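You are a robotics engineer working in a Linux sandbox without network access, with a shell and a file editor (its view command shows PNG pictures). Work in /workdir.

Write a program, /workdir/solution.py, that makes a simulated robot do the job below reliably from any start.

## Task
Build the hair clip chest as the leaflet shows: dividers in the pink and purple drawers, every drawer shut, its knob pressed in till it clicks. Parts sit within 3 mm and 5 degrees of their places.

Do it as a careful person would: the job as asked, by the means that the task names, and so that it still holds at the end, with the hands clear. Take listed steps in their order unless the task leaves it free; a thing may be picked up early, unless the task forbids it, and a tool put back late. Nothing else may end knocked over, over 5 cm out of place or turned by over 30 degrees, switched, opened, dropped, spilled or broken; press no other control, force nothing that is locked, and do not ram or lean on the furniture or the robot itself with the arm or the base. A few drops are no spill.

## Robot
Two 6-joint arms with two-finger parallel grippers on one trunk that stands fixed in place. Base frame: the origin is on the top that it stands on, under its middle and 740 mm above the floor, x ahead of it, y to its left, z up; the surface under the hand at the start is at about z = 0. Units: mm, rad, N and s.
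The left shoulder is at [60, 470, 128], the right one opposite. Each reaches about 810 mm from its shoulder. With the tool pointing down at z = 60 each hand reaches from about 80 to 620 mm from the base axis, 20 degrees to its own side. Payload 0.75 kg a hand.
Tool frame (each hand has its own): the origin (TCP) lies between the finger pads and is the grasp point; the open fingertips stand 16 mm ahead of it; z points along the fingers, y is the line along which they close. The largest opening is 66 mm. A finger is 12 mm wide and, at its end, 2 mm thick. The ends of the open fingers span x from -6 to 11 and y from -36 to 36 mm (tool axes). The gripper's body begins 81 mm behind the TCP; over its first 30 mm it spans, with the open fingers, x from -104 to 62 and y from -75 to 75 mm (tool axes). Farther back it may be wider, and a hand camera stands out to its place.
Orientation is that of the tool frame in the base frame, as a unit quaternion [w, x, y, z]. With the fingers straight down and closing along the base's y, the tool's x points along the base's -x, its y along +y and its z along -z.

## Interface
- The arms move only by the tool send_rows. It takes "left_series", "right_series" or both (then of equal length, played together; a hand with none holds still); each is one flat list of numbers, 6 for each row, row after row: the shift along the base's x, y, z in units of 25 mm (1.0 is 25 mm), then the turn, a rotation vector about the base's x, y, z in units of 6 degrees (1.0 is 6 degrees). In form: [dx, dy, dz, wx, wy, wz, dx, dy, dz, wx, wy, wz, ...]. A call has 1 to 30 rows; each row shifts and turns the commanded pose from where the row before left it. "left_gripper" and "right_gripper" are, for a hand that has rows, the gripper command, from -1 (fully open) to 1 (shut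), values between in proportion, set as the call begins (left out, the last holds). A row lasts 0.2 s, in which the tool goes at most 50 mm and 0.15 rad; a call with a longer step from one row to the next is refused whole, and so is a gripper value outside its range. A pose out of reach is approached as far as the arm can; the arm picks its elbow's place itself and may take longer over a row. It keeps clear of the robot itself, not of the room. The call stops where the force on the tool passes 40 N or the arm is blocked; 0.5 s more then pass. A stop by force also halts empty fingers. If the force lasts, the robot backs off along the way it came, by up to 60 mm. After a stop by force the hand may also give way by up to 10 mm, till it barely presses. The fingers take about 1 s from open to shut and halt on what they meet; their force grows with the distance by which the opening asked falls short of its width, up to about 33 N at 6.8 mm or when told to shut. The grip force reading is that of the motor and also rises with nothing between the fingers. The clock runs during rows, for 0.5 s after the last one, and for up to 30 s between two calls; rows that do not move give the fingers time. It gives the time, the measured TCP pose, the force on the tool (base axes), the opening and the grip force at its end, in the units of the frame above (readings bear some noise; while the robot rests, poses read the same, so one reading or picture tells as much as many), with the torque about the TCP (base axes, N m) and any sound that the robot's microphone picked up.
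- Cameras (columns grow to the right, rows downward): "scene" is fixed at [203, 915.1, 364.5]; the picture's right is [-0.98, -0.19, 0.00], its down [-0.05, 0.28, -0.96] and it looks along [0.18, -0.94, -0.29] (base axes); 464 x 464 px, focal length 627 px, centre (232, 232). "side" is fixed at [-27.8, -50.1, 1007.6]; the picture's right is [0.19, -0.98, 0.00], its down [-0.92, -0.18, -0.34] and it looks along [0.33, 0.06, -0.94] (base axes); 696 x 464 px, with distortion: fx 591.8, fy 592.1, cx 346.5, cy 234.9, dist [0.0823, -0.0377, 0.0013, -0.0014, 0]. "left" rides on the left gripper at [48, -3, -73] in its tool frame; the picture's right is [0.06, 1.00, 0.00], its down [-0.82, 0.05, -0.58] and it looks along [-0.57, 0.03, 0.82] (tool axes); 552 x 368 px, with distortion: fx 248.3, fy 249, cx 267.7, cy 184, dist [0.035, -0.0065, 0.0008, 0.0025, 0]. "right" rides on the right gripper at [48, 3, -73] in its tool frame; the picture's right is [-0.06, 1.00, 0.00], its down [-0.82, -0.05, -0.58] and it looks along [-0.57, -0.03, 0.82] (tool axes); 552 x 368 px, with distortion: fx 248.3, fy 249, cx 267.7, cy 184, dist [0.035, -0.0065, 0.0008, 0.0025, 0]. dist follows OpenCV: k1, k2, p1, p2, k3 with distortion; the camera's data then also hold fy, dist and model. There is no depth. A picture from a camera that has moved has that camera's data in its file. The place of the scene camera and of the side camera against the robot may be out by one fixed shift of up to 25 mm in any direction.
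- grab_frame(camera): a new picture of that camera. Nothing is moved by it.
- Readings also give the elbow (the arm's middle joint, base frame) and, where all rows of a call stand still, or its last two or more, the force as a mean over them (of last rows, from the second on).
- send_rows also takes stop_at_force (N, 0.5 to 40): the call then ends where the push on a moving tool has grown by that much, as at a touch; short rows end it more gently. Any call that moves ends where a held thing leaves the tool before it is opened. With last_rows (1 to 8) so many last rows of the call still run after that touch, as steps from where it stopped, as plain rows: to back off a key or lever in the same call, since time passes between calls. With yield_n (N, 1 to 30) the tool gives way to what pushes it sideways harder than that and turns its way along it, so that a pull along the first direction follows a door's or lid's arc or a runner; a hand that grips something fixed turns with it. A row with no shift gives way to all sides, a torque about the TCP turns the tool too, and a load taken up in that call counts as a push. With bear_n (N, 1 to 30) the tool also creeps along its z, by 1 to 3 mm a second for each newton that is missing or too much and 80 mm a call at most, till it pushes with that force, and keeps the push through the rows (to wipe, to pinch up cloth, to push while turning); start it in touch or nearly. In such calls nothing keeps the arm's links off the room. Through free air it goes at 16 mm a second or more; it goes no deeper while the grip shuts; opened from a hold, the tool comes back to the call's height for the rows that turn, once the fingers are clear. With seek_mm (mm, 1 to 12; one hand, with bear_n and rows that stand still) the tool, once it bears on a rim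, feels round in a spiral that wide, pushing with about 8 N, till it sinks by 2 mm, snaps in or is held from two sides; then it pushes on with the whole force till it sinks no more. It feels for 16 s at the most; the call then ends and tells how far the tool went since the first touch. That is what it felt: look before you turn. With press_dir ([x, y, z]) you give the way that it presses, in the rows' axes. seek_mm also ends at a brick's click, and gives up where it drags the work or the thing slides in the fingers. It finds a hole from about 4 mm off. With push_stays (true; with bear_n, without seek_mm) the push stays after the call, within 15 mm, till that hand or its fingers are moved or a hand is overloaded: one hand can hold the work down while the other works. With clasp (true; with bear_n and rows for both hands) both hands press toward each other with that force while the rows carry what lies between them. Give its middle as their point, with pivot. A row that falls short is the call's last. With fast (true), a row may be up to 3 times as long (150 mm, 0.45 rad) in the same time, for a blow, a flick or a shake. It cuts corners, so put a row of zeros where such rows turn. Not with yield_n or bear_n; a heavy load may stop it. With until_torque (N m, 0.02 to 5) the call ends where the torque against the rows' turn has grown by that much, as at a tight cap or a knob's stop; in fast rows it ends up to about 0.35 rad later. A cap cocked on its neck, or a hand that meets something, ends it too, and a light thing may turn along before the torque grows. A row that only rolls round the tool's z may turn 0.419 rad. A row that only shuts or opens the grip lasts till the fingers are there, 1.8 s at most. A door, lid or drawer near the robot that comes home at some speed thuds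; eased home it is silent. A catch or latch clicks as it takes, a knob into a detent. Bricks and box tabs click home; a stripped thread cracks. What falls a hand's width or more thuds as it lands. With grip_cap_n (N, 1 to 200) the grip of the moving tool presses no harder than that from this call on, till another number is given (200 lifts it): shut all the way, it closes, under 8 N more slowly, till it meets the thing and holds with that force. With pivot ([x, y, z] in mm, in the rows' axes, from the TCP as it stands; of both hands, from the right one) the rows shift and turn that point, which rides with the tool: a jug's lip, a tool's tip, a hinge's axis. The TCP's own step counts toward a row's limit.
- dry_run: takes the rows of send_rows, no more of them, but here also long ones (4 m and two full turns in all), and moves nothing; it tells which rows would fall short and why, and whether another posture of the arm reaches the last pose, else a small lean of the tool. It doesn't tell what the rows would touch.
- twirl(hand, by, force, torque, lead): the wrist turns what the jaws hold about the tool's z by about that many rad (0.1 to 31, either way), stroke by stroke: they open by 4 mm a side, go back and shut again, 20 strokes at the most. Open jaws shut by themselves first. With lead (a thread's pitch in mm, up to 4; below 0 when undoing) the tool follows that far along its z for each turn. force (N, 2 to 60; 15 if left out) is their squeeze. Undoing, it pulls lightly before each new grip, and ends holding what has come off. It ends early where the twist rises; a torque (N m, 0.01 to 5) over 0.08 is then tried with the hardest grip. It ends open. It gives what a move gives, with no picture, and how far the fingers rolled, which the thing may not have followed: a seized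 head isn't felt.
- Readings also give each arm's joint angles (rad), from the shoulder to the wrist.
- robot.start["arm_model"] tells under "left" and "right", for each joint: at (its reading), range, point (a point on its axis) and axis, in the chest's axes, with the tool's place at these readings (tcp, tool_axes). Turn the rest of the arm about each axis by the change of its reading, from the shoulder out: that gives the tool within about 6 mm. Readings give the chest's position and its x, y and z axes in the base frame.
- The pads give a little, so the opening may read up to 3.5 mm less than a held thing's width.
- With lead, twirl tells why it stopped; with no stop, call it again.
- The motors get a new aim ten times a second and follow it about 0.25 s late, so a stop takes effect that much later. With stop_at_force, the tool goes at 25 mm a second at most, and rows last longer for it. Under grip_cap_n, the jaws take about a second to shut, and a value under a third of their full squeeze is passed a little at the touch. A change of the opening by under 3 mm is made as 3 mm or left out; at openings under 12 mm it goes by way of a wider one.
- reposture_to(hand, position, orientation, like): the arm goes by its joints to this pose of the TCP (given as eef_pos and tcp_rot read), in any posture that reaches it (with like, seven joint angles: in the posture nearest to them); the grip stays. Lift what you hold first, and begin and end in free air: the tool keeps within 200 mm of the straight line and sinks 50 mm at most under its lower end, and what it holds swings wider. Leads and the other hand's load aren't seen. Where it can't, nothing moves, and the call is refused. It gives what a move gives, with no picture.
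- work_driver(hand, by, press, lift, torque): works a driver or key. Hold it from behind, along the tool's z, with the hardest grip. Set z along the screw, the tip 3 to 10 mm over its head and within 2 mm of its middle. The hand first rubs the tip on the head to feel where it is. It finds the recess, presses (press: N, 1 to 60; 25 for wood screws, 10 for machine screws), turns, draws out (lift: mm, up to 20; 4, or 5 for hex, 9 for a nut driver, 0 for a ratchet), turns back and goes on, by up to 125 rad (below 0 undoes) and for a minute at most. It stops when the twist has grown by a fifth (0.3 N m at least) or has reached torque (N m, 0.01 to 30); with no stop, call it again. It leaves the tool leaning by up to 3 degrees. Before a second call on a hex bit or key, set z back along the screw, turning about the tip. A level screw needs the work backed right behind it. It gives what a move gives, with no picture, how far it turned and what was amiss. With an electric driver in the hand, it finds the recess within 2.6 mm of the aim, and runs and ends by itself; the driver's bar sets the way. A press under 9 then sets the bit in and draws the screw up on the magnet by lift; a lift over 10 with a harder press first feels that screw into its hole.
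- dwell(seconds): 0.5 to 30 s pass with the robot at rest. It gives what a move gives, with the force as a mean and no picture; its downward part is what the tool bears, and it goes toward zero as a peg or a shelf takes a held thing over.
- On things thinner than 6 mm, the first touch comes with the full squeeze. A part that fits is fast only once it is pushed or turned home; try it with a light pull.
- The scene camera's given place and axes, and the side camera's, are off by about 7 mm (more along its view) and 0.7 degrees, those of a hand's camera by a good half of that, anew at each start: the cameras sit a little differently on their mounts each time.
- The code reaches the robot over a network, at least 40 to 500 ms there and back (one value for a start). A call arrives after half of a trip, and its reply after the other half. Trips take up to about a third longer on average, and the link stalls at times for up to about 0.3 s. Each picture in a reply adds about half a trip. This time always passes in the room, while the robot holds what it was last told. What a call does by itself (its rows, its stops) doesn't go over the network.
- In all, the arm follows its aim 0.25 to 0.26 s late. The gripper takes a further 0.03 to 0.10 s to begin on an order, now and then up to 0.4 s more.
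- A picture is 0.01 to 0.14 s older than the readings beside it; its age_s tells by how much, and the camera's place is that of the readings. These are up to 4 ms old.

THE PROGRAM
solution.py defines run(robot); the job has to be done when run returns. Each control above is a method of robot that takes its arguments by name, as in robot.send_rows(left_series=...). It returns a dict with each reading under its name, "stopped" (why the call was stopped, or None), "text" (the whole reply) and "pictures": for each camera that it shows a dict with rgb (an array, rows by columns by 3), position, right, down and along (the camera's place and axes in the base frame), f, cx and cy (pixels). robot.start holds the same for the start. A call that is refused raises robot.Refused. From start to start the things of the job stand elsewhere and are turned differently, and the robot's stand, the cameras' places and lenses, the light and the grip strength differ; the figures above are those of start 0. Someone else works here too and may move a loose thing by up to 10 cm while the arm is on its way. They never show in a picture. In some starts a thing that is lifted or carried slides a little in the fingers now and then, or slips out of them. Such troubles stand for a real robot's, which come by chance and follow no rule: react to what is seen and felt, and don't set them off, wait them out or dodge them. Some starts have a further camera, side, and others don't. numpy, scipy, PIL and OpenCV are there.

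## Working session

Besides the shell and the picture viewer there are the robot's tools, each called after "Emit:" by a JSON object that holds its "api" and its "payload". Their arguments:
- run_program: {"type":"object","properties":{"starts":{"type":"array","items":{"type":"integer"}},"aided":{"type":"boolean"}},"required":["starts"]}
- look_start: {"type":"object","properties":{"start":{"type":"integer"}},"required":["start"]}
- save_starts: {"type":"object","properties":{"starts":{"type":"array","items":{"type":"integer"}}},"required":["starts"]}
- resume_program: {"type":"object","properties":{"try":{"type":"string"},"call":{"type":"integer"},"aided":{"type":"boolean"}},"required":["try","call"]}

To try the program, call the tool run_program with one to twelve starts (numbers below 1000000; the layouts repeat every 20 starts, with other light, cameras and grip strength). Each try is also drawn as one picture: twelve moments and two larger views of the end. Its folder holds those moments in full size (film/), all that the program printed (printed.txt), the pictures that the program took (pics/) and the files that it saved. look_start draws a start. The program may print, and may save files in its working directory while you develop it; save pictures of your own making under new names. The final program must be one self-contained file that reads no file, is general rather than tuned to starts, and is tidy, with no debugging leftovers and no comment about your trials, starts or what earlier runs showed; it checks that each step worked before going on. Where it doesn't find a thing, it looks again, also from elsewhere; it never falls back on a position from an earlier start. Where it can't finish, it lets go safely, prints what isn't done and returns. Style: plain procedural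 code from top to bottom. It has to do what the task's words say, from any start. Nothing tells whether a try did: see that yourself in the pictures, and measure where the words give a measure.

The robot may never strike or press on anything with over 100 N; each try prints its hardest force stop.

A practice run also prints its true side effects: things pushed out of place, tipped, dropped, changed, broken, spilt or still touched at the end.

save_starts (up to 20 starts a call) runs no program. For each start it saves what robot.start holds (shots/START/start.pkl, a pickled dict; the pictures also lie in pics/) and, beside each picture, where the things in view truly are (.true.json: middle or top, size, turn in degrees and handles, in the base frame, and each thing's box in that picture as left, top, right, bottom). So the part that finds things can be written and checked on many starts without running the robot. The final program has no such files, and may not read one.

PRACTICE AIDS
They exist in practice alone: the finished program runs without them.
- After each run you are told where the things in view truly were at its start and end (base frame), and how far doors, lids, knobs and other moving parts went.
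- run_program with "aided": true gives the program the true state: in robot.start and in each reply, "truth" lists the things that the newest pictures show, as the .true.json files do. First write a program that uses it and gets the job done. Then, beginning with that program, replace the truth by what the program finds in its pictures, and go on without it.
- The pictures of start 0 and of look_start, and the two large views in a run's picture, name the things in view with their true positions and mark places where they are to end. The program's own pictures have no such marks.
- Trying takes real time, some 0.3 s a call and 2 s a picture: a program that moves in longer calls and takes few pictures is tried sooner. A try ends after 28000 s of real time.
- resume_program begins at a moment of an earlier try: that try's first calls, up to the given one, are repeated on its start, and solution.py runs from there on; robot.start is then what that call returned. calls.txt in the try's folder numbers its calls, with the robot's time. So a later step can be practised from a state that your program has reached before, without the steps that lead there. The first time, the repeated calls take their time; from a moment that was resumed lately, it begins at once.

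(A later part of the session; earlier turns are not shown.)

```bash
cd /workdir && cat src/e_filter.py
```

```text
# ---------------------------------------------------------------- the filter
# Per arm it keeps 24 numbers: joint offsets, flex under weight, a local joint error, the camera's mount.
# Per part it keeps a pose: in the base frame, or in the tool's axes while a hand holds the part.

parts = {}
belief = {}
strays = {}
racks = {}
maybe_tipped = set()
GOOD_FIT = dict(base=0.5, tier=0.5, top=0.55, purple=0.55, green=0.55, pink=0.55, divider=0.45, knob=0.45)
# How far a part may be off its rest if it has come down on a tray's rim or on another part.
ASKEW = np.diag([0, 0, 6, 0.12, 0.12, 0]) ** 2


def sigmas(along, turn):
    """A covariance from standard deviations along the axes (mm) and about them (degrees)."""
    return np.diag(np.r_[along * np.ones(3), np.radians(turn) * np.ones(3)] ** 2)


def set_up_filter(start):
    for kind, count in COUNTS.items():
        for k in range(count):
            name = kind if count == 1 else "%s %d" % (kind, k + 1)
            parts[name] = dict(kind=kind, slot=48 + 6 * len(parts), pose=np.eye(4), hand=None, carrier=None,
                               lost=True, racked=False, built=False)
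    belief["P"] = np.zeros((48 + 6 * len(parts),) * 2)
    for k, (hand, arm) in enumerate(arms.items()):
        picture = start["pictures"][hand]
        balance_colours(hand, picture)
        arm["slot"] = 24 * k
        block = np.diag(np.r_[[0.04] * 6, [0.0, 0.002, 0.003, 0.02, 0.02, 0.0], [LOCAL_ERROR] * 6, np.zeros(6)] ** 2)
        block[18:, 18:] = find_mount(hand, picture, start)
        belief["P"][24 * k:24 * k + 24, 24 * k:24 * k + 24] = block


def put(name, T, spread, hand=None):
    """Sets a part's pose anew."""
    part, P = parts[name], belief["P"]
    own = slice(part["slot"], part["slot"] + 6)
    P[own], P[:, own] = 0, 0
    P[own, own] = spread
    part.update(pose=T, hand=hand, lost=False)


def loosen(names, spread):
    """Allows that the parts have moved as one, by spread in the axes of the first."""
    G = np.zeros((len(belief["P"]), 6))
    for name in names:
        G[parts[name]["slot"]:parts[name]["slot"] + 6] = adjoint(inverse(where(name)) @ where(names[0]))
    belief["P"] += G @ spread @ G.T


def distrust(hand, angle):
    """Allows that each joint of the arm is off by about this angle more."""
    offsets = arms[hand]["slot"] + np.arange(6)
    belief["P"][offsets, offsets] += angle ** 2


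def attach(name, carrier, place, spread):
    """Sets a part down at a place in the axes of another, and counts it to the chest."""
    put(name, where(carrier) @ place, spread)
    P, A = belief["P"], adjoint(inverse(place))
    own, other = (slice(parts[n]["slot"], parts[n]["slot"] + 6) for n in (name, carrier))
    P[own] = A @ P[other]
    P[:, own] = P[:, other] @ A.T
    P[own, own] += spread
    parts[name].update(built=True, carrier=carrier)


def respin(name, side):
    """Counts a symmetric part as turned to another of its like sides."""
    part, P, A = parts[name], belief["P"], adjoint(inverse(side))
    own = slice(part["slot"], part["slot"] + 6)
    P[own] = A @ P[own]
    P[:, own] = P[:, own] @ A.T
    part["pose"] = part["pose"] @ side


def where(name):
    part = parts[name]
    return tool(part["hand"]) @ part["pose"] if part["hand"] else part["pose"]


def camera(hand):
    return tool(hand) @ arms[hand]["mount"]


def arm_rows(hand, T, with_mount):
    """How the filter's numbers move a frame at T that rides on the hand, in that frame's axes."""
    arm = arms[hand]
    at, J = jacobian(hand, true_joints(hand))
    J = adjoint(inverse(T) @ at) @ J
    G = np.zeros((6, len(belief["P"])))
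    G[:, arm["slot"]:arm["slot"] + 18] = np.c_[J, J * weight_torque(hand, arm["q"]), J]
    if with_mount:
        G[:, arm["slot"] + 18:arm["slot"] + 24] = adjoint(inverse(T) @ at @ arm["mount"])
    return G


def expect(hand, name):
    """The part's pose in the camera's axes, and how the filter's numbers move it."""
    part, T = parts[name], where(name)
    G = -arm_rows(hand, T, True)
    G[:, part["slot"]:part["slot"] + 6] = np.eye(6)
    if part["hand"]:
        G += arm_rows(part["hand"], T, False)
    return inverse(camera(hand)) @ T, G


def absorb(hand, name, fit):
    """Corrects the filter by a fit of the part in the hand's picture."""
    P, A = belief["P"], fit["rows"]
    noise = np.eye(6) + A @ sigmas(0.08, 0.06) @ A.T
    done = np.zeros(len(P))
    for _ in range(3):
        T, G = expect(hand, name)
        H = A @ G
        gain = np.linalg.solve(H @ P @ H.T + noise, H @ P).T
        step = gain @ (fit["miss"] - A @ step_to(fit["pose"], T) + H @ done) - done
        done += step
        for arm in arms.values():
            own = step[arm["slot"]:arm["slot"] + 24]
            arm.update(offset=arm["offset"] + own[:6], flex=arm["flex"] + own[6:12], local=arm["local"] + own[12:18],
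                       mount=nudge(arm["mount"], own[18:]))
        for part in parts.values():
            part["pose"] = nudge(part["pose"], step[part["slot"]:part["slot"] + 6])
    P -= gain @ H @ P
    belief["P"] = (P + P.T) / 2


def surprise(hand, name, fit, extra=0):
    """The squared distance, in standard deviations, between a fit and what the filter expected."""
    T, G = expect(hand, name)
    A = fit["rows"]
    miss = fit["miss"] - A @ step_to(fit["pose"], T)
    return miss @ np.linalg.solve(np.eye(6) + A @ (G @ belief["P"] @ G.T + sigmas(0.12, 0.1) + extra) @ A.T, miss)


def age_arms():
    """Forgets the local joint errors as the arms move on."""
    P = belief["P"]
    for hand, arm in arms.items():
        own, kept = slice(arm["slot"] + 12, arm["slot"] + 18), local_share(hand, arm["q"])
        P[own] *= kept
        P[:, own] *= kept
        P[own, own] += np.eye(6) * (1 - kept ** 2) * LOCAL_ERROR ** 2
        arm.update(local=arm["local"] * kept, looked=arm["q"])


def look(robot, hand):
    picture = robot.grab_frame(camera=hand)["pictures"][hand]
    age_arms()
    return make_view(hand, picture)


def blockers_of(hand, name, T):
    """The other known parts that may hide a part at T from the hand's camera, in the camera's axes."""
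    to_camera = inverse(camera(hand))
    found = [("rack", T)] if parts[name]["racked"] else []
    for other, part in parts.items():
        if other != name and not part["lost"]:
            place = to_camera @ where(other)
            share = np.clip(place[:3, 3] @ T[:3, 3] / (T[:3, 3] @ T[:3, 3]), 0, 1)
            if norm(place[:3, 3] - share * T[:3, 3]) < 160:
                found.append((part["kind"], place))
    return found


def measure(view, name, extra=0):
    """Fits a known part where the filter expects it, give or take extra. Returns the fit, or None."""
    hand = view["hand"]
    T, G = expect(hand, name)
    spread = 2 * G @ belief["P"] @ G.T + sigmas(0.3, 0.3) + extra
    return fit_part(view, parts[name]["kind"], T, spread, blockers_of(hand, name, T))


def upright(T, spread):
    """A spread given in the base's axes, in those of T."""
    A = np.kron(np.eye(2), T[:3, :3].T)
    return A @ spread @ A.T


def play(name, slack):
    """The spread of a part that has moved by about slack: between the pads, in its seat or on the table."""
    part = parts[name]
    if part["hand"]:
        A = adjoint(inverse(part["pose"]) @ pose(PAD))
        return A @ sigmas(np.array([0.6, 0.1, 0.6]) * slack, np.array([0.6, 2.0, 0.3]) * slack) @ A.T
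    if part["built"] and COLOUR[part["kind"]] != "wood":
        return sigmas(slack * (Y if part["kind"] in DRAWERS else Z), 0)
    return upright(where(name), sigmas(slack * (X + Y), 0.6 * slack * Z))


def moves_with(name):
    """The part and those that go along when it moves."""
    whole = parts[name]["built"] and COLOUR[parts[name]["kind"]] == "wood"
    return [name] + [other for other, part in parts.items()
                     if other != name and part["built"] and (whole or part["carrier"] == name)]


def sight(view, name, slacks=(0, 3, 9)):
    """Measures a part and corrects the filter, allowing that it moved if it must have. Tells whether it showed."""
    hand, part = view["hand"], parts[name]
    slides = part["built"] and part["kind"] in DRAWERS
    own = sigmas(0.35, 0.3) + play(name, 10 * slides)
    surely_there = part["built"] or (part["hand"] is not None and part["kind"] != "knob")
    best, merit = None, GOOD_FIT[part["kind"]] - 0.08 * surely_there
    for slack in slacks:
        fit = measure(view, name, play(name, slack))
        note(view, name, slack, fit)
        shows = fit and fit["support"] > (3 if part["kind"] == "knob" else 8)
        if shows and surprise(hand, name, fit, own + play(name, slack + 1)) < 30:
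            doubt = (0.2 if part["built"] else 0.12) * (surprise(hand, name, fit, own) > 30)
            if fit["quality"] - doubt > merit:
                best, merit = fit, fit["quality"] - doubt
        if merit > GOOD_FIT[part["kind"]] + 0.1 and (slack or not slides):
            break
    if best and surprise(hand, name, best) > 22:
        loosen([name], sigmas(0.35, 0.3))
        slack = next((slack for slack in (0.5, 1, 2, 4, 8) if surprise(hand, name, best, play(name, slack)) < 15), 16)
        loosen(moves_with(name), play(name, 2 * slack))
        log('    moved', name, slack)
    if best:
        absorb(hand, name, best)
    return best is not None


# ---------------------------------------------------------------- finding parts

def known():
    return [name for name, part in parts.items() if not part["lost"] and not part["hand"]]


def loose(kind):
    return [name for name in known() if parts[name]["kind"] == kind and not parts[name]["built"]]


def lost(kind):
    return [name for name, part in parts.items() if part["kind"] == kind and part["lost"]]


def lose(name):
    """Counts a part as lost, and keeps in mind where it was last."""
    strays[parts[name]["kind"]] = where(name)[:3, 3] * (X + Y)
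    put(name, where(name), sigmas(3, 3))
    parts[name].update(lost=True, built=False, carrier=None)


def suspect(kind):
    """Has drawers, tiers or the top looked for also askew, and drawers tipped over, from now on."""
    if kind in (*DRAWERS, "tier", "top"):
        maybe_tipped.add(kind)


def bounds(kind, T):
    """The least and the greatest corner of the box round a part at T."""
    form = shape(kind)
    middle, half = carry(T, (form["low"] + form["high"]) / 2), np.abs(T[:3, :3]) @ (form["high"] - form["low"]) / 2
    return middle - half, middle + half


def taken(eye, point):
    """Whether a known part stands at the point, or a part of the chest hides it from the eye."""
    for name in known():
        form, into = shape(parts[name]["kind"]), inverse(where(name))
        box, p = np.c_[form["low"] - 5, form["high"] + 5].reshape(1, 6), carry(into, [point])
        if inside(box, p)[0] or (parts[name]["built"] and hidden(box, carry(into, eye), p)[0]):
            return True
    return False


def guesses(view, kind, rest, count):
    """Poses, from the rest pose shifted and turned on the table, where the picture has the part's colour and outline."""
    rng = np.random.default_rng(0)
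    tint = colour_mask(view, "ridge" if kind == "divider" else COLOUR[kind])
    rows, columns = np.nonzero(tint > 0.7)
    if len(rows) < 12:
        return []
    low, high = bounds("tier", shift(z=PLINTH) @ rest) if kind == "base" else bounds(kind, rest)
    high[2] -= dict(base=0, top=28).get(kind, 0)
    level_seen = high[2] if kind == "divider" else (low[2] + high[2]) / 2
    eye, some = camera(view["hand"]), rng.integers(len(rows), size=15000)
    d = rays(view, np.c_[columns[some], rows[some]]) @ eye[:3, :3].T
    spots = eye[:3, 3] + d * ((level_seen - eye[2, 3]) / np.minimum(d[:, 2], -1e-3))[:, None]
    spots = spots[(spots[:, 0] > 70) & (spots[:, 0] < 545) & (np.abs(spots[:, 1]) < 600)]
    # From above, a knob on its head looks like one in the rack, so it is looked for only well away from that.
    if kind == "knob" and rest[2, 2] < -0.9:
        spots = spots[np.linalg.norm(spots - racks[kind], axis=1) > 130] if kind in racks else []
    if not len(spots):
        return []
    yaws = rng.uniform(0, np.pi, len(spots))
    ring = np.array([(x, y) for x in (-1, -0.5, 0, 0.5, 1) for y in (-1, -0.5, 0, 0.5, 1) if max(abs(x), abs(y)) == 1])
    soft = blur(np.where(view["free"], tint, 0.4), 1.0 if kind in ("divider", "knob") else 2.0)

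    def tint_at(flat, z):
        x = spots[:, :1] + np.outer(np.cos(yaws), flat[:, 0]) - np.outer(np.sin(yaws), flat[:, 1])
        y = spots[:, 1:2] + np.outer(np.sin(yaws), flat[:, 0]) + np.outer(np.cos(yaws), flat[:, 1])
        points = carry(inverse(eye), np.stack([x, y, 0 * x + z], -1))
        return np.where(in_view(view, points), sample(soft, project(view, points)), 0.4)

    half = (high - low)[:2] / 2
    within, around = ring * np.maximum(half - 4, 0), ring * (half + 6)
    score = (tint_at(within, high[2]) + tint_at(within, level_seen)).mean(1) / 2
    outside = np.minimum(tint_at(around, high[2]), tint_at(around, low[2]))
    score -= outside.max(1) if kind == "divider" else outside.mean(1)
    if kind == "knob":
        flips = range(0, 360, 30 if abs(rest[2, 2]) < 0.9 else 360)
    else:
        flips = (0,) if kind in ("top", "divider") else (0, 180)
    found = []
    while len(found) < count * len(flips) and score.max() > 0.25:
        k = score.argmax()
        if not taken(eye[:3, 3], spots[k] - 2 * Z):
            centred = shift(*-(low + high)[:2] / 2, -level_seen) @ rest
            found += [pose(spots[k]) @ spin(Z, np.degrees(yaws[k]) + flip) @ centred for flip in flips]
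        close = np.linalg.norm(spots - spots[k], axis=1) < max(14, 0.6 * half.min())
        score[close & ((np.abs(np.sin(yaws - yaws[k])) < 0.5) | (kind == "knob"))] = -1
    return found


def merit_of(fit):
    """The edges that a fit explains, less those that it misses."""
    return fit["support"] * (1 - 0.8 * (1 / fit["quality"] - 1)) if fit and fit["quality"] > 0.1 else -np.inf


def try_guess(view, name, T):
    """Fits a lost part near the guess T, which holds in the picture but leaves the distance and the tilt open."""
    put(name, T, np.zeros((6, 6)))
    parts[name].update(lost=True, racked=parts[name]["kind"] in ("divider", "knob") and T[2, 2] > 0.9)
    seen, G = expect(view["hand"], name)
    doubt = np.diag(upright(inverse(T), G @ belief["P"] @ G.T))
    ray = np.r_[(T[:3, 3] - camera(view["hand"])[:3, 3]), 0, 0, 0]
    spread = sigmas(np.array([3, 3, 1]), np.array([0, 0, 8])) + np.diag(np.r_[0, 0, 0, doubt[3:5] + 2e-5, 0])
    spread += np.outer(ray, ray) * (doubt[2] + 4) / ray[2] ** 2 + ASKEW * (parts[name]["kind"] in maybe_tipped)
    return fit_part(view, parts[name]["kind"], seen, upright(T, spread), blockers_of(view["hand"], name, seen))


def second_guesses(view, name, T):
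    """Where a first fit from the guess T has the part, set back on its rest along the line of sight; also front to back."""
    fit, eye = try_guess(view, name, T), camera(view["hand"])
    if not fit or fit["quality"] < 0.45:
        return []
    if parts[name]["kind"] in ("divider", "knob"):
        return [T]
    seen = eye @ fit["pose"]
    ray = seen[:3, 3] - eye[:3, 3]
    middle = eye[:3, 3] + ray * (T[2, 3] - eye[2, 3]) / ray[2]
    T = pose(middle) @ spin(Z, heading(seen @ inverse(T))) @ pose(turn=turn_of(T))
    return [T] if parts[name]["kind"] == "top" else [T, T @ spin(Z, 180)]


def discover(view, kinds):
    """Enters the lost parts of these kinds, which share a colour, that the picture shows well."""
    hand, tries = view["hand"], []
    for kind in kinds:
        missing = lost(kind)
        # The top has the outline of the base and of a tier, so it has to show clearly while the base is loose.
        least = 0.78 if kind == "divider" or (kind == "top" and not parts["base"]["built"]) else 0.62
        for rest in RESTS[kind] + TIPPED_RESTS * (kind in DRAWERS and kind in maybe_tipped) if missing else []:
            first = guesses(view, kind, rest, len(missing) + 2 + 2 * (kind in ("base", "top", "divider")))
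            for T in [T for guess in first for T in second_guesses(view, missing[0], guess)]:
                fit = try_guess(view, missing[0], T)
                whole = fit and in_view(view, carry(fit["pose"], shape(kind)["edges"][:, :3])).mean() > 0.7
                if whole and fit["quality"] > least:
                    tries.append((merit_of(fit), kind, T, fit, parts[missing[0]]["racked"]))
    for merit, kind, T, fit, racked in sorted(tries, key=lambda entry: -entry[0]):
        place = camera(hand) @ fit["pose"]
        middle = np.mean(bounds(kind, place), axis=0)
        # Till a tier has shown how high things stand, one may pass for a base that has sunk into the table.
        sunk = kind == "base" and not loose("tier") and place[2, 3] < -7
        if lost(kind) and merit > 2 and not sunk and not taken(camera(hand)[:3, 3], np.r_[middle[:2], min(middle[2], 30)]):
            name = lost(kind)[0]
            height = 0.5 if kind == "base" else 3 if parts["base"]["built"] and not racked else 1.5
            spread = sigmas(np.array([40, 40, height]), np.array([0.2, 0.2, 30])) + ASKEW * (kind in maybe_tipped)
            put(name, T, upright(T, spread))
            # While the arms are still being measured, a very clear drawer overrules what was found before.
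            if kind in DRAWERS and fit["quality"] > 0.85 and not parts["base"]["built"] and surprise(hand, name, fit) > 30:
                distrust(hand, 0.03)
            parts[name].update(racked=racked, lost=surprise(hand, name, fit) > 30)
            note(view, name, -1, fit)
            if not parts[name]["lost"]:
                absorb(hand, name, fit)


def share_in_view(view, name):
    return in_view(view, carry(expect(view["hand"], name)[0], shape(parts[name]["kind"])["edges"][:, :3])).mean()


def take_stock(view):
    """Measures the known large parts that a picture shows clearly, the best first, and looks in it for the lost parts."""
    fits = {name: measure(view, name) for name in known() if parts[name]["kind"] not in ("divider", "knob")
            and not parts[name]["built"] and share_in_view(view, name) > 0.7}
    for name in sorted(filter(fits.get, fits), key=lambda name: -fits[name]["quality"]):
        fit = measure(view, name)
        note(view, name, 0, fit)
        if fit and fit["quality"] > 0.8 and surprise(view["hand"], name, fit) < 22:
            absorb(view["hand"], name, fit)
    for kinds in (["purple"], ["green"], ["pink"], ["base", "tier", "top"], ["divider"], ["knob"]):
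        discover(view, kinds)
```

```bash
cd /workdir && cat dev/x13.py; cat dev/mk.sh; cat dev/k32.py; head -40 dev/knobmap.py; ls runs | tail -20; cat runs/079_start273/printed.txt runs/079_start279/printed.txt runs/079_start281/printed.txt
```

```text
RESUME=('064_start172',27)
PLAN=['drop']*6
def stage_drop(robot,drawer,storey):
    hand='left'
    name=fetch(robot,hand,'knob',hole(drawer,0));hold_down(robot)
    before=holding(name,hole(drawer,18))
    travel(robot,hand,beside(drawer,storey)@before);move(robot,hand,before)
    sight_all(robot,hand,storey,drawer,name)
    move(robot,hand,holding(name,hole(drawer,4)),pace=6)
    set_grip(robot,hand,30);put(name,where(name),sigmas(3,3));lose(name)
    back=tool(hand)@shift(z=-28);move(robot,hand,back,beside(drawer,storey)@back)
def stage_head(robot,drawer,x,y):
    name=fetch(robot,'left','knob',hole(drawer,0));set_down(robot,'left')
    name=find(robot,'left','knob')
    lean=shift(-6.7,0,20.2)@spin(Y,-16)@shift(6.7,0,-20.2)
    places=[shift(x,y,20.2)@spin(Z,a)@spin(Y,180)@lean for a in range(0,360,20)]
    for hand in arms:
        opts=[(G,c) for G,c in SPARE_KNOB_GRASPS[:12] if any(within_reach(hand,name,T@G) for T in places)]
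        G=choose_grasp([hand],name,opts)[1]
        if G is not None: break
    else:
        log('STAGE FAILED');return
    pick(robot,hand,name,G,15,25)
    place=next(T for T in places if within_reach(hand,name,T@G));goal=shift(z=1)@place@G
    make_way(robot,hand,place[:3,3]);travel(robot,hand,shift(z=30)@goal);press(robot,hand,shift(z=30)@goal,goal,pace=5)
    set_grip(robot,hand,33);put(name,place,sigmas(3,3));lose(name);move(robot,hand,tool(hand)@shift(z=-50),pace=10)
def run(robot):
    path='/workdir/runs/%s/cp_%d.pk'%RESUME
    robot=resume(robot,path);done=pickle.load(open(path,'rb'))['done']
    for a in arms.values(): a.setdefault('barred',[])
    todo=[(d,parts[d]['carrier']) for c in DRAWERS for d in reversed([x for x in dict.fromkeys(done) if isinstance(x,str) and x.startswith(c)])]
    log(todo)
    for (drawer,storey),plan in zip(todo,PLAN):
        try:
            if plan=='drop': stage_drop(robot,drawer,storey)
            elif plan: stage_head(robot,drawer,*eval(plan[5:]))
        except Trouble as e:
            log('STAGE TROUBLE',e);recover(robot,False)
        robot.grab_frame(camera='left')
        log('== staged',plan,'call',robot.n,[(t['name'],t['centre'],t.get('foot_top_z'),t.get('yaw')) for t in getattr(robot,'truth',[]) if 'knob' in t['name'] and t['centre'][2]<30 and t['centre'][1]<200])
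        try: attempt(robot,put_knob,drawer,storey);log('== done',drawer,'call',robot.n)
        except Trouble as e:
            log('== FAILED',drawer,e,'call',robot.n)
            strays.clear()
    attempt(robot,clear_hands)
#!/bin/bash
cd /workdir; cat src/[a-y]_*.py dev/dbg.py dev/$1.py | sed 's/quality=matched.sum() \/ edge\["size"\].sum())/quality=matched.sum() \/ edge["size"].sum(), kind=kind, pixels=pixels, matched=matched \/ edge["size"])/' > solution.py; python3 -m py_compile solution.py
import sys,json
sys.argv=['x','shift(348,0)@spin(Z,-90)']
src=open('/workdir/dev/knobmap.py').read()
exec(src[:src.index("rest=shift")])
def toolat(n,hand):
    j=json.load(open('runs/079_start281/pics/%d_%s.json'%(n,hand)));C=np.eye(4);C[:3,:3]=np.array([j['right'],j['down'],j['along']]).T;C[:3,3]=j['position']
    T=C@inverse(arms[hand]['mount']);return pose(T[:3,3],turn_of(T))
def drive(robot,hand,path,origin=None):
    for i,q in enumerate(path):
        T,_,p=chain(hand,q);P=carry(T,BODY)
        if i%2==0: print(i+1,q,T[:3,3].round(),T[:3,2],'elbow',p[2].round(),'wrist',p[4].round(),'body',P.min(0).round(),P.max(0).round())
    arms[hand]['q']=path[-1]
T=toolat(684,'left');print(T[:3]);T=shift(z=12)@T@shift(z=26-55)
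arms['left']['q']=solve('left',T);travel(None,'left',PARK['left'])
for n in (910,914): print(toolat(n,'left')[:3],solve('left',toolat(n,'left')))
import os,sys
os.environ['OMP_NUM_THREADS']=os.environ['OPENBLAS_NUM_THREADS']='1'
exec(open('/workdir/dev/lib.py').read())
log=note=lambda *a:None
reset(pickle.load(open('/workdir/shots/195/start.pkl','rb')))
def chest(T):
    put('base',T,sigmas(1,1));parts['base']['built']=True
    st='base';k=0
    for col,nx in zip(DRAWERS,('tier 1','tier 2','top')):
        for i,side in enumerate((-1,1)):
            d='%s %d'%(col,i+1);attach(d,st,drawer_place(st,side),sigmas(1,1))
            if k<5: k+=1;attach('knob %d'%k,d,inverse(where(d))@hole(d,-4.9),sigmas(1,1))
        attach(nx,st,seat_on(st),sigmas(1,1));st=nx
chest(eval(sys.argv[1]))
rest=shift(z=7.5) @ spin(Y, -90) @ spin(Z, 180)
for x,y,turn in eval(sys.argv[2]):
    row=''
    for a in range(-63,64,7):
        put('knob 6',where('base')@shift(x,y)@spin(Z,turn+a)@rest,sigmas(1,1))
        r='G' if choose_grasp(['left'],'knob 6',GRIPS['knob'][0],hole('pink 1',0))[1] is not None else '.'
        if r=='.' and choose_grasp(arms,'knob 6',SPARE_KNOB_GRIP[0],spare_place('knob'))[0]: r='s'
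        row+=r
    P=where('base')@shift(x,y)@spin(Z,turn)@rest
    down=''
    for h in arms:
        down+=' '+''.join('o' if not cramped(P@G,'knob 6') and solve(h,P@G) is not None else '-' for G,_ in SPARE_KNOB_GRIP[0])
    print((x,y,turn),P[:2,3].round(),row,down,flush=True)
076_start262
076_start263
076_start264
076_start265
076_start266
076_start269
077_start172
078_start172
079_start270
079_start271
079_start272
079_start273
079_start274
079_start275
079_start276
079_start277
079_start278
079_start279
079_start280
079_start281
Trouble: green 2 is not where it was
Trouble: stopped in row 25 (left hand): the held thing left the tool; the commanded pose is now the measured one
Trouble: no loose top part is to be seen
Trouble: no loose top part is to be seen
Trouble: no loose top part is to be seen
Trouble: no loose top part is to be seen
Not done: top, knobs
Trouble: stopped in row 6 (right hand): the held thing left the tool; the commanded pose is now the measured one
Trouble: stopped in row 5 (left hand): the held thing left the tool; the commanded pose is now the measured one
Trouble: no loose top part is to be seen
Trouble: no loose top part is to be seen
Trouble: no loose top part is to be seen
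Trouble: no loose top part is to be seen
Not done: top, knobs
Trouble: stopped in row 9 (left hand): the held thing left the tool; the commanded pose is now the measured one
Trouble: stopped in row 5 (right hand): the held thing left the tool; the commanded pose is now the measured one
Trouble: knob 1 has fallen out
Trouble: stopped in row 20 (left hand): the force on the tool passed its limit at 44 N (the readings are from after the stop); the commanded pose is now the measured one
Trouble: the arm fell short
Trouble: stopped in row 8 (right hand): the force on the tool passed its limit at 40 N (the readings are from after the stop); the commanded pose is now the measured one
Trouble: the arm fell short
Trouble: a pose on the way is out of reach
Trouble: knob 6 is not in its hole
Not done: knobs
```

```bash
cd /workdir && cat src/b_arm.py | sed -n 60,296p; cat dev/dbg.py
```

```text
    """Where the tool truly is, as far as the filter knows."""
    return chain(hand, true_joints(hand))[0]


def solve(hand, goal, q=None):
    """Joint angles that put the tool at goal (near q if given), or None."""
    if q is None:
        reach = carry(goal, (0, 0, -200)) - arms[hand]["places"][0]
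        sign = arms[hand]["axes"][0][2]
        q = np.array([np.arctan2(reach[1], reach[0]) * sign, 0.1, 1.5, 0.0, 1.4, 0.0])
        across = inverse(chain(hand, q)[0]) @ goal
        roll = np.arctan2(across[1, 0] - across[0, 1], across[0, 0] + across[1, 1])
        q[5] = roll * jacobian(hand, q)[1][5, 5]
    q = q.copy()
    for _ in range(40):
        T, J = jacobian(hand, q)
        step = np.linalg.lstsq(J, step_to(T, goal), rcond=1e-7)[0]
        q += step / max(1.0, np.abs(step).max() / 0.3)
        if np.abs(step).max() < 1e-5:
            q[5] = (q[5] + np.pi) % (2 * np.pi) - np.pi
            return q if norm(step_to(T, goal)) < 0.1 else None
    return None


def read_pose(reply, hand):
    w, x, y, z = reply[hand + "_tcp_rot"]
    return pose(reply[hand + "_eef_pos"], Rotation.from_quat([x, y, z, w]).as_rotvec())


def take_readings(reply):
    """Joins the coarse joint readings and the finer pose reading of each arm."""
    for hand, arm in arms.items():
        q = np.array(reply[hand + "_joint angles"])[JOINTS]
        T, J = jacobian(hand, q)
        weight = 1 / np.array([0.13] * 3 + [0.0008] * 3)
        A = np.r_[J * weight[:, None], np.eye(6) / 0.0006]
        b = np.r_[step_to(T, read_pose(reply, hand)) * weight, np.zeros(6)]
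        arm["q"] = q + np.linalg.lstsq(A, b, rcond=None)[0]
        arm["width"] = reply[hand + "_width"]
    sounds.extend(text for text in reply["text"].split("\n") if text.startswith("heard"))


def set_up_arms(start):
    for hand in ("left", "right"):
        model = start["arm_model"][hand]
        tip = pose(model["tcp"], turn_of(np.array(model["tool_axes"]).T))
        arms[hand] = dict(axes=unit(np.array(model["axis"])[JOINTS]), places=np.array(model["point"])[JOINTS],
                          home=np.array(model["at"])[JOINTS], limits=np.array(model["range"])[JOINTS],
                          tool=tip, trunk=round(start["chest position"][2]), offset=np.zeros(6), flex=np.zeros(6),
                          local=np.zeros(6), looked=np.zeros(6), trim=np.zeros(6), way_out=[], leaning=None, barred=[])
    take_readings(start)


def friction(hand, q):
    """The middle and the half width of the lead that the command needs to move each joint."""
    load = weight_torque(hand, q)[1]
    middle = np.array([0, -0.002 - 0.003 * load, -0.0055, 0, -0.001, 0]) + arms[hand]["trim"]
    return middle, np.array([0.0025, 0.0085 + 0.0015 * abs(load), 0.0075, 0.0025, 0.004, 0.0025])


def send_rows(robot, hand, series, **options):
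    """One call. A stop or a row that falls short leaves the command in doubt, and is trouble."""
    reply = robot.send_rows(**{hand + "_series": series}, **options)
    take_readings(reply)
    if "out of reach" in reply["text"]:
        arms[hand]["barred"].append(arms[hand]["command"])
    if reply["stopped"] or "out of reach" in reply["text"]:
        arms[hand]["command"] = chain(hand, arms[hand]["q"])[0]
        raise Trouble(reply["stopped"] or "the arm fell short")


def send(robot, hand, commands):
    """Sends joint commands as rows of tool steps."""
    arm = arms[hand]
    rows, last = [], arm["command"]
    for q in commands:
        T = chain(hand, q)[0]
        row = np.r_[(T[:3, 3] - last[:3, 3]) / 25, np.degrees(turn_of(T @ inverse(last))) / 6]
        pieces = int(max(norm(row[:3]) / 1.9, norm(row[3:]) / 1.35)) + 1
        rows += [row / pieces] * pieces
        last = T
    arm["command"] = last
    for first in range(0, len(rows), 30):
        send_rows(robot, hand, [float(v) for v in np.ravel(rows[first:first + 30])])


def drive(robot, hand, path, origin=None):
    """Follows a path of joint readings, leading each joint by its friction, and relaxes at the end.

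    In free air, what is missed at the end trims the next command. A path from a given origin may touch things.
    """
    arm = arms[hand]
    commands, last = [], arm["q"] if origin is None else origin
    for q in path:
        middle, half = friction(hand, q)
        sense = np.sign(q - last) * (np.abs(q - last) > 2e-4)
        last = np.where(sense != 0, q, last)
        commands.append(q + middle + sense * half)
    send(robot, hand, commands + [commands[-1]] * 2 + [path[-1] + middle])
    if origin is None:
        log('    fr d', hand, *np.r_[path[-1], sense, (path[-1] - arm["q"]) * 1000, arm["trim"] * 1000].round(2))
        arm["trim"] += 0.6 * np.clip(path[-1] - arm["q"], -0.01, 0.01) * (sense != 0)


def inch(robot, hand, miss):
    """Makes up a small miss (tool axes) with waist, elbow and wrist. The command only shifts, which it does exactly."""
    arm = arms[hand]
    q, J = arm["q"], jacobian(hand, arm["q"])[1]
    moved, idle = [0, 2, 4], [1, 3, 5]
    step = np.zeros(6)
    step[moved] = np.linalg.solve(J[:3, moved].T @ J[:3, moved] + 900 * np.eye(3), J[:3, moved].T @ miss)
    sense = np.sign(step) * (np.abs(step) * np.linalg.norm(J[:3], axis=0) > 0.15)
    middle, half = friction(hand, q)
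    now = solve(hand, arm["command"], q)
    commands = []
    for lead in (sense * half, sense * half, 0):
        change = q + step + middle + lead - now
        turn = J[3:, moved] @ change[moved]
        change[idle] = -np.linalg.solve(J[3:, idle].T @ J[3:, idle] + 0.01 * np.eye(3), J[3:, idle].T @ turn)
        commands.append(now + change)
    send(robot, hand, commands)
    log('    fr i', hand, *np.r_[q, sense, (q + step - arm["q"]) * 1000, arm["trim"] * 1000].round(2))
    arm["trim"] += 0.8 * np.clip(q + step - arm["q"], -0.006, 0.006) * (sense != 0)


def readings_for(hand, q):
    """What the joints read when they truly stand at q."""
    return q - joint_error(hand, q - arms[hand]["offset"])


def line(hand, q, goals, pace):
    """True joint angles along straight lines from q through the goals, at most pace mm apart."""
    path = []
    for goal in goals:
        T = chain(hand, q)[0]
        turn = step_to(T, goal)[3:]
        count = int(max(norm(goal[:3, 3] - T[:3, 3]), norm(turn) * 250) / pace) + 1
        for f in np.arange(1, count + 1) / count:
            between = T @ pose(turn=turn * f)
            between[:3, 3] += (goal[:3, 3] - T[:3, 3]) * f
            q = solve(hand, between, q)
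            if q is None:
                raise Trouble("a pose on the way is out of reach")
            path.append(q)
    return path


def move(robot, hand, *goals, pace=20.0):
    drive(robot, hand, [readings_for(hand, q) for q in line(hand, true_joints(hand), goals, pace)])


def press(robot, hand, *goals, pace=2.0):
    """Aims at the goals in turn, from the first on. The soft joints give about 1 mm for each N."""
    q = solve(hand, goals[0], true_joints(hand))
    if q is None:
        raise Trouble("a pose is out of reach")
    drive(robot, hand, [readings_for(hand, p) for p in line(hand, q, goals[1:], pace)], readings_for(hand, q))


def bear(robot, hand, q, start, end):
    """With the tool resting on something at the readings q, changes its push (N, base axes) from start to end."""
    T, J = jacobian(hand, q)
    middle, half = friction(hand, q)
    forces = np.linspace(start, end, int(norm(end - start) / 2.5) + 2)[1:]
    leads = np.r_[forces, forces[-1:]] @ T[:3, :3] @ J[:3] / 1000 / STIFFNESS
    send(robot, hand, q + middle + leads + np.clip(leads / 2, -half, half))


def wipe(robot, hand, step, force):
    """Shifts the tool by a small step while it pushes with the force (both in base axes)."""
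    q = arms[hand]["q"]
    T, J = jacobian(hand, q)
    middle, half = friction(hand, q)
    change = np.linalg.solve(J, np.r_[step @ T[:3, :3], 0, 0, 0])
    lead = force @ T[:3, :3] @ J[:3] / 1000 / STIFFNESS
    lead += middle + np.clip(half * change / 0.002 + lead / 2, -half, half)
    send(robot, hand, [q + lead + change * f for f in np.r_[np.linspace(0, 1, int(norm(step)) + 2), 1]])


def strain(hand, *poses):
    """How near the poses come to the arm's limits, or to goals that it fell short of: 0 at ease, infinite out of reach."""
    total, limits = 0.0, arms[hand]["limits"]
    for T in poses:
        q = solve(hand, T)
        if q is None:
            return np.inf
        reading, elbow = readings_for(hand, q), chain(hand, q)[2][2]
        room = np.r_[reading - limits[:, 0], limits[:, 1] - reading, reading[2] - 0.45, reading[4] - 0.1,
                     (elbow[:2] - (-70, ELBOW_Y)) / 100]
        if room.min() < 0.08:
            return np.inf
        total += (np.maximum(0, 1 - room / 0.45) ** 2).sum()
        total += 5 * any(norm(step_to(T, goal) * np.repeat((1, 150), 3)) < 40 for goal in arms[hand]["barred"])
    return total


def off_wall(hand, q):
    """The joint angles with the upper arm raised as far as it takes to keep the elbow off the wall."""
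    while chain(hand, q)[2][2][1] < ELBOW_Y:
        q = q + np.copysign(0.005, q[0]) * np.array([0, 1, -1, 0, 0, 0])
    return q


def settle(robot, hand, goal, within=0.5, point=(0, 0, 0)):
    """Brings a point of the tool to where the goal has it, unless something is in the way. Returns how far off it is."""
    trim, last = arms[hand]["trim"].copy(), np.inf
    for tries in range(8):
        miss = carry(inverse(tool(hand)) @ goal, point) - point
        log('    settle', miss)
        if norm(miss) > 3 and norm(miss - last) < 1.2:
            arms[hand]["trim"] = trim
            break
        if norm(miss) < within + 0.04 * tries ** 2 or tries == 7:
            break
        if norm(miss) > 2.5 or norm(step_to(tool(hand), goal)[3:]) > 0.012:
            move(robot, hand, goal)
        else:
            inch(robot, hand, miss)
        last = miss
    return norm(miss)


def set_grip(robot, hand, width):
    """Asks for an opening in mm, 0 for the full squeeze, and waits for the fingers."""
    if abs(arms[hand]["width"] - width) > 2:
        rows = 1 + int(abs(arms[hand]["width"] - width) / 16)
        send_rows(robot, hand, [0.0] * 6 * rows, **{hand + "_gripper": 1 - width / 33})


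def take_command(robot, hand):
    """Gives the arm its present pose outright, so that its command is known from then on."""
    q = arms[hand]["q"]
    T = chain(hand, q + friction(hand, q)[0])[0]
    x, y, z, w = Rotation.from_matrix(T[:3, :3]).as_quat()
    take_readings(robot.reposture_to(hand=hand, position=T[:3, 3].tolist(), orientation=[w, x, y, z],
                                     like=np.insert(q, 2, 0.0).tolist()))
    arms[hand]["command"] = T
import pickle,time,sys
np.set_printoptions(precision=2,suppress=True,linewidth=200)
def bright(a):
    a=a.astype(float); return np.clip(255*(a/np.percentile(a,99.5))**0.8,0,255).astype(np.uint8)
def draw(view,fits,k=1.5,mask=True):
    im=cv2.resize(bright(view['rgb'][:,:,::-1]),None,fx=k,fy=k,interpolation=cv2.INTER_CUBIC)
    if mask:
        for c in cv2.findContours((~view['free']).astype(np.uint8),cv2.RETR_LIST,cv2.CHAIN_APPROX_SIMPLE)[0]: cv2.polylines(im,[(c*k).astype(np.int32)],True,(255,255,0))
    for f in fits:
        if not f: continue
        for u,m in zip(f['pixels'],f['matched']): cv2.circle(im,tuple(np.round(((u+.5)*k-.5)*8).astype(int)),8,(0,255,0) if m>.4 else (0,0,255),-1,cv2.LINE_AA,3)
        cv2.putText(im,'%s %.2f'%(f['kind'][:3],f['quality']),tuple((f['pixels'].mean(0)*k-(30,0)).astype(int)),0,.45,(255,0,0),1,cv2.LINE_AA)
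    return im
def sheet(ims,cols=2,path='/workdir/v/a.jpg'):
    ims=list(ims)+[ims[0]*0]*(-len(ims)%cols);cv2.imwrite(path,np.vstack([np.hstack(ims[i:i+cols]) for i in range(0,len(ims),cols)]))
def kind_of(n):
    for k in('base','tier','top','divider','purple','green','pink','knob'):
        if k in n: return k
def truth_pose(t): return shift(t['centre'][0],t['centre'][1],t['foot_top_z'][0])@spin(Z,t['yaw'])
def reset(s):
    arms.clear();parts.clear();belief.clear();set_up_arms(s);set_up_filter(s)

LOGF=[]
def log(*a):
    if not LOGF: LOGF.append(open('out.txt','w'))
    print(*a,file=LOGF[0],flush=True)
def snap(view,fits,name):
    cv2.imwrite(name+'.jpg',draw(view,fits))
def keep(view,name):
    pickle.dump(dict(pic={k:view[k] for k in('rgb','f','fy','cx','cy','dist','hand')},arms=arms,parts=parts,belief=belief),open(name+'.pkl','wb'))
def see_all(robot,h,name,kinds=('base','tier','purple','green','pink')):
    v=look(robot,h);F=[];msg=''
    share=lambda n:in_view(v,carry(expect(h,n)[0],shape(parts[n]['kind'])['edges'][:,:3])).mean()
    for n in sorted(parts,key=lambda n:-share(n)):
        T=expect(h,n)[0]
        if share(n)<.35 or T[2,3]>380 or parts[n]['kind'] not in kinds: continue
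        f=measure(v,n);F.append(f)
        if f:
            msg+=' %s %.2f (%.1f)'%(n,f['quality'],norm(carry(f['pose'],(0,0,20))-carry(T,(0,0,20))))
            if f['quality']>.6: absorb(h,n,f)
    log(name,h,msg);snap(v,F,name);keep(v,name);return v
def from_truth(s):
    c={}
    for t in sorted(s['truth'],key=lambda t:(round(t['centre'][0]/60),t['centre'][1])):
        k=kind_of(t['name']);c[k]=c.get(k,0)+1
        put(k+('' if k in('base','top') else str(c[k])),truth_pose(t),sigmas(np.array([7,7,.5]),np.array([.2,.2,2])),k)
NOTE=dict(view=None,fits={},n=0,save=True)
def note(view,name,slack,fit):
    if view is not NOTE['view']:
        NOTE.update(view=view,fits={},n=getattr(NOTE.get('robot'),'n',NOTE['n']+1))
        if NOTE['save']: keep(view,'%04d'%NOTE['n'])
    NOTE['fits'][name]=fit
    h=view['hand']
    log('    [%d %s] %s s%g'%(NOTE['n'],h[0],name,slack),'none' if not fit else 'q%.2f n%d chi%.0f'%(fit['quality'],fit['support'],surprise(h,name,fit)),step_to(expect(h,name)[0],fit['pose'])*[1,1,1,57,57,57] if fit else '')
    if NOTE['save']: cv2.imwrite('%04d.jpg'%NOTE['n'],draw(view,NOTE['fits'].values()))
class Proxy:
    def __init__(s,r,n=0): s.r=r;s.n=n;s.start=r.start;s.Refused=r.Refused;NOTE['robot']=s;s.last=r.start;s.t=0
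    def __getattr__(s,k):
        def f(**a):
            s.n+=1;x=getattr(s.r,k)(**a);s.last=x;s.t=x.get('t',s.t)
            if x.get('truth'): s.truth=x['truth']
            if x['stopped']: log('  STOP',s.n,x['stopped'])
            for l in x['text'].split('\n'):
                if l and k!='grab_frame' and not l.startswith(('t:','left_','right_','chest ','left joints allow','right joints allow','stops so far','stopped in')): log('  TEXT',s.n,l)
            return x
        return f
def checkpoint(robot,tag):
    log('== %s at call %d t=%.0f cpu=%.0f'%(tag,robot.n,robot.t,time.process_time()))
    pickle.dump(dict(arms=arms,parts=parts,belief=belief,strays=strays,n=robot.n),open('cp_%s.pk'%tag,'wb'))
def resume(robot,path):
    d=pickle.load(open(path,'rb'))
    for a,k in((arms,'arms'),(parts,'parts'),(belief,'belief')): a.clear();a.update(d[k])
    strays.update(d.get('strays',{}))
    for p in parts.values(): p.setdefault('carrier',None)
    if parts['base']['built']: shape('base')['edges']=shape('base')['edges'][shape('base')['edges'][:,2]>PLINTH+.1]
    return Proxy(robot,d['n'])
```

```bash
cd /workdir && cat src/c_model.py; grep -n "held thing" runs/079_start273/calls.txt runs/079_start279/calls.txt | head; ls runs/079_start273 | head; head -5 runs/079_start273/calls.txt; cat dev/x3.py
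```

```text
# ---------------------------------------------------------------- the parts' shapes
# A part's origin is the middle of its foot; x runs along its width and its front faces -y.

PLINTH, FLOOR, STOREY = 18.0, 4.3, 39.2
DRAWERS = ("purple", "green", "pink")
DRAWER_HEIGHT, RIB_HEIGHT, HOLE_HEIGHT = 34.0, 27.4, 17.0
DIVIDER_PLACE = shift(0, 3.05, 3.8)


def tier_boxes(z):
    top = z + STOREY
    return [(-68, 68, -50, 50, z, z + FLOOR), (-68, -60, -50, 50, z, top), (60, 68, -50, 50, z, top),
            (-68, 68, 44.8, 50, z, top), (-3, 3, -50, 50, z, top)]


DRAWER_BOXES = [(-28, 28, -47, 47, 0, 3), (-28, -25, -47, 47, 0, DRAWER_HEIGHT), (25, 28, -47, 47, 0, DRAWER_HEIGHT),
                (-28, 28, 44, 47, 0, DRAWER_HEIGHT), (-28, 28, -47, -41, 0, DRAWER_HEIGHT)]
RIB_BOXES = [(x, x + 5, y, y + 2.6, 0, RIB_HEIGHT) for x in (-26.8, 21.8) for y in (-1.65, 5.15)]
KNOB_PROFILE = [(0.7, 0), (0.7, 1.3), (1.4, 2.05), (5.6, 2.05), (5.6, 4.8), (6.3, 4.8), (10.5, 3.3), (11.2, 3.3),
                (11.2, 6.7), (12, 7.5), (19.2, 7.5), (20.2, 6.7), (20.2, 0)]
BOXES = dict(base=tier_boxes(PLINTH) + [(-78, 78, -59, 59, 0, PLINTH)], tier=tier_boxes(0),
             top=[(-68, 68, -50, 50, 0, 10), (-33, 33, -6, 6, 26, 36)], divider=[(-24.5, 24.5, -1.5, 1.5, 0, 28)],
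             purple=DRAWER_BOXES + RIB_BOXES, green=DRAWER_BOXES, pink=DRAWER_BOXES + RIB_BOXES,
             rack=[(-40, 40, -40, 40, -5, 7)],
             knob=[(-a, a, -b, b, 12, 19) for a, b in ((7.1, 2.4), (5.3, 5.3), (2.4, 7.1))]
             + [(-3.1, 3.1, -3.1, 3.1, 6, 6.5), (-2.5, 2.5, -2.5, 2.5, 6, 20), (-1, 1, -1, 1, 0, 6)])
COLOUR = dict(base="wood", tier="wood", top="wood", divider="white", purple="purple", green="green", pink="pink",
              knob="brass", rack=None)
COUNTS = dict(base=1, tier=2, top=1, purple=2, green=2, pink=2, divider=4, knob=6)
# How each kind may rest: on the table, on a tray or in a rack; a knob also lying or on its head.
RESTS = dict(base=[shift()], tier=[shift(z=4)], top=[shift(z=4)], purple=[shift(z=4)], green=[shift(z=4)], pink=[shift(z=4)],
             divider=[shift(z=5)], knob=[shift(z=6), shift(z=11) @ spin(Y, -90), shift(z=23) @ spin(Y, 180)])
# How a drawer may have tipped over: onto an end, onto a side, or upside down.
TIPPED_RESTS = [shift(0, -17, 47) @ spin(X, -90), shift(-17, 0, 28) @ spin(Y, 90), shift(z=34) @ spin(Y, 180)]
LIKE_SIDES = dict(top=[shift(), spin(Z, 180)], divider=[shift(), spin(Z, 180)], knob=[spin(Z, a) for a in range(0, 360, 30)])
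shapes = {}


def inside(boxes, points):
    return ((points[:, None] > boxes[:, 0::2]) & (points[:, None] < boxes[:, 1::2])).all(2).any(1)


def hidden(boxes, eye, points):
    """Which points a box hides from the eye."""
    d = points - eye + 1e-9
    low, high = (boxes[:, 0::2] + 0.15 - eye) / d[:, None], (boxes[:, 1::2] - 0.15 - eye) / d[:, None]
    enter, leave = np.minimum(low, high).max(2), np.maximum(low, high).min(2)
    return ((enter < leave) & (enter < 1) & (leave > 0)).any(1)


def box_edges(boxes, spacing):
    """Samples of the outer edges: point, the normals of the two faces, the length that each stands for."""
    rows = []
    for box in boxes:
        for a in range(3):
            b, c = (a + 1) % 3, (a + 2) % 3
            length = box[2 * a + 1] - box[2 * a]
            count = max(1, int(round(length / spacing)))
            for i, j in ((0, 0), (0, 1), (1, 0), (1, 1)):
                for k in range(count):
                    point = np.zeros(3)
                    point[[a, b, c]] = box[2 * a] + (k + 0.5) * length / count, box[2 * b + i], box[2 * c + j]
                    rows.append(np.r_[point, np.eye(3)[b] * (2 * i - 1), np.eye(3)[c] * (2 * j - 1), length / count])
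    E = np.array(rows)
    p, m, n = E[:, :3], 0.2 * E[:, 3:6], 0.2 * E[:, 6:9]
    return np.unique(E[~(inside(boxes, p + m - n) | inside(boxes, p - m + n) | inside(boxes, p + m + n))].round(4), axis=0)


def round_edges(profile):
    """The like for a turned part: its rims, and the lines between narrow facets along it."""
    rows = []
    profile = np.array(profile, float)
    runs = unit(np.diff(profile, axis=0))
    for angle in np.arange(36) * 10.0:
        here, before, after = (spin(Z, angle + d)[:3, :3] for d in (0, -5, 5))
        normals = [np.array([dz, 0, -dr]) for dz, dr in runs]
        for k, ((z0, r0), (z1, r1)) in enumerate(zip(profile[:-1], profile[1:])):
            if k and runs[k - 1, 0] * runs[k, 1] < runs[k - 1, 1] * runs[k, 0] and (r0 > 4 or angle % 30 == 0):
                length = r0 / (5.7 if r0 > 4 else 1.9)
                rows.append(np.r_[here @ (r0, 0, z0), here @ normals[k - 1], here @ normals[k], length])
            for f in (np.arange(int(z1 - z0)) + 0.5) / max(int(z1 - z0), 1):
                point = here @ (r0 + f * (r1 - r0), 0, z0 + f * (z1 - z0))
                rows.append(np.r_[point, before @ normals[k], after @ normals[k], 1])
    return np.array(rows)


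def shape(kind):
    """A kind's boxes, edge samples (with a number for the line that each lies on) and bounds."""
    if kind not in shapes:
        boxes = np.array(BOXES[kind], float)
        E = round_edges(KNOB_PROFILE) if kind == "knob" else box_edges(boxes, 1.5 if kind == "divider" else 3.0)
        if kind == "base":
            E = E[(np.abs(E[:, 0]) < 69) | (np.abs(E[:, 1]) < 50.5)]
        if kind == "top":
            E = E[E[:, 2] < 11]
        if kind in DRAWERS:
            faint = (np.abs(E[:, 0]) < 24.5) & (np.abs(E[:, 1]) < 9) & ((E[:, 1] > 7) | (E[:, 4] + E[:, 7] == 0))
            ring = [np.array([np.cos(a), 0, np.sin(a)]) for a in np.arange(12) * np.pi / 6]
            E = np.r_[E[~faint], [np.r_[2.6 * r + (0, -47, HOLE_HEIGHT), -Y, -r, 1.5] for r in ring]]
        lines = np.c_[E[:, 3:9].round(), (E[:, :3] * E[:, 3:6]).sum(1).round(), (E[:, :3] * E[:, 6:9]).sum(1).round()]
        E = np.c_[E, np.unique(lines + 0.0, axis=0, return_inverse=True)[1].ravel()]
        shapes[kind] = dict(boxes=boxes, edges=E, low=boxes[:, 0::2].min(0), high=boxes[:, 1::2].max(0))
    return shapes[kind]
calls.txt
film
film.png
pics
printed.txt
solution.py
1 1.7 s reposture_to
2 2.5 s reposture_to
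3 7.2 s send_rows
4 10.0 s send_rows
5 12.6 s send_rows
RESUME=('042_start95',32)
UNTIL=None
class Halt(BaseException): pass
_attempt,_run,_take=attempt,run,take_command
DONE=[];STEP=[0]
def attempt(robot,step,*a):
    k=STEP[0];STEP[0]+=1
    if k<len(DONE): return DONE[k]
    r=_attempt(robot,step,*a);DONE.append(r)
    log('== %d %s %s at call %d t=%.0f cpu=%.0f'%(k,step.__name__,r,robot.n,robot.t,time.process_time()))
    pickle.dump(dict(arms=arms,parts=parts,belief=belief,strays=strays,n=robot.n,done=DONE),open('cp_%d.pk'%k,'wb'))
    if k==UNTIL: raise Halt
    return r
def run(robot):
    try:
        if robot.start['t']>1:
            path='/workdir/runs/%s/cp_%d.pk'%RESUME
            robot=resume(robot,path);DONE.extend(pickle.load(open(path,'rb'))['done'])
            try: build(robot,list(range(9)))
            except (Trouble,robot.Refused) as e: print('Not done',e)
            attempt(robot,clear_hands)
        else: _run(Proxy(robot))
    except Halt: pass
```

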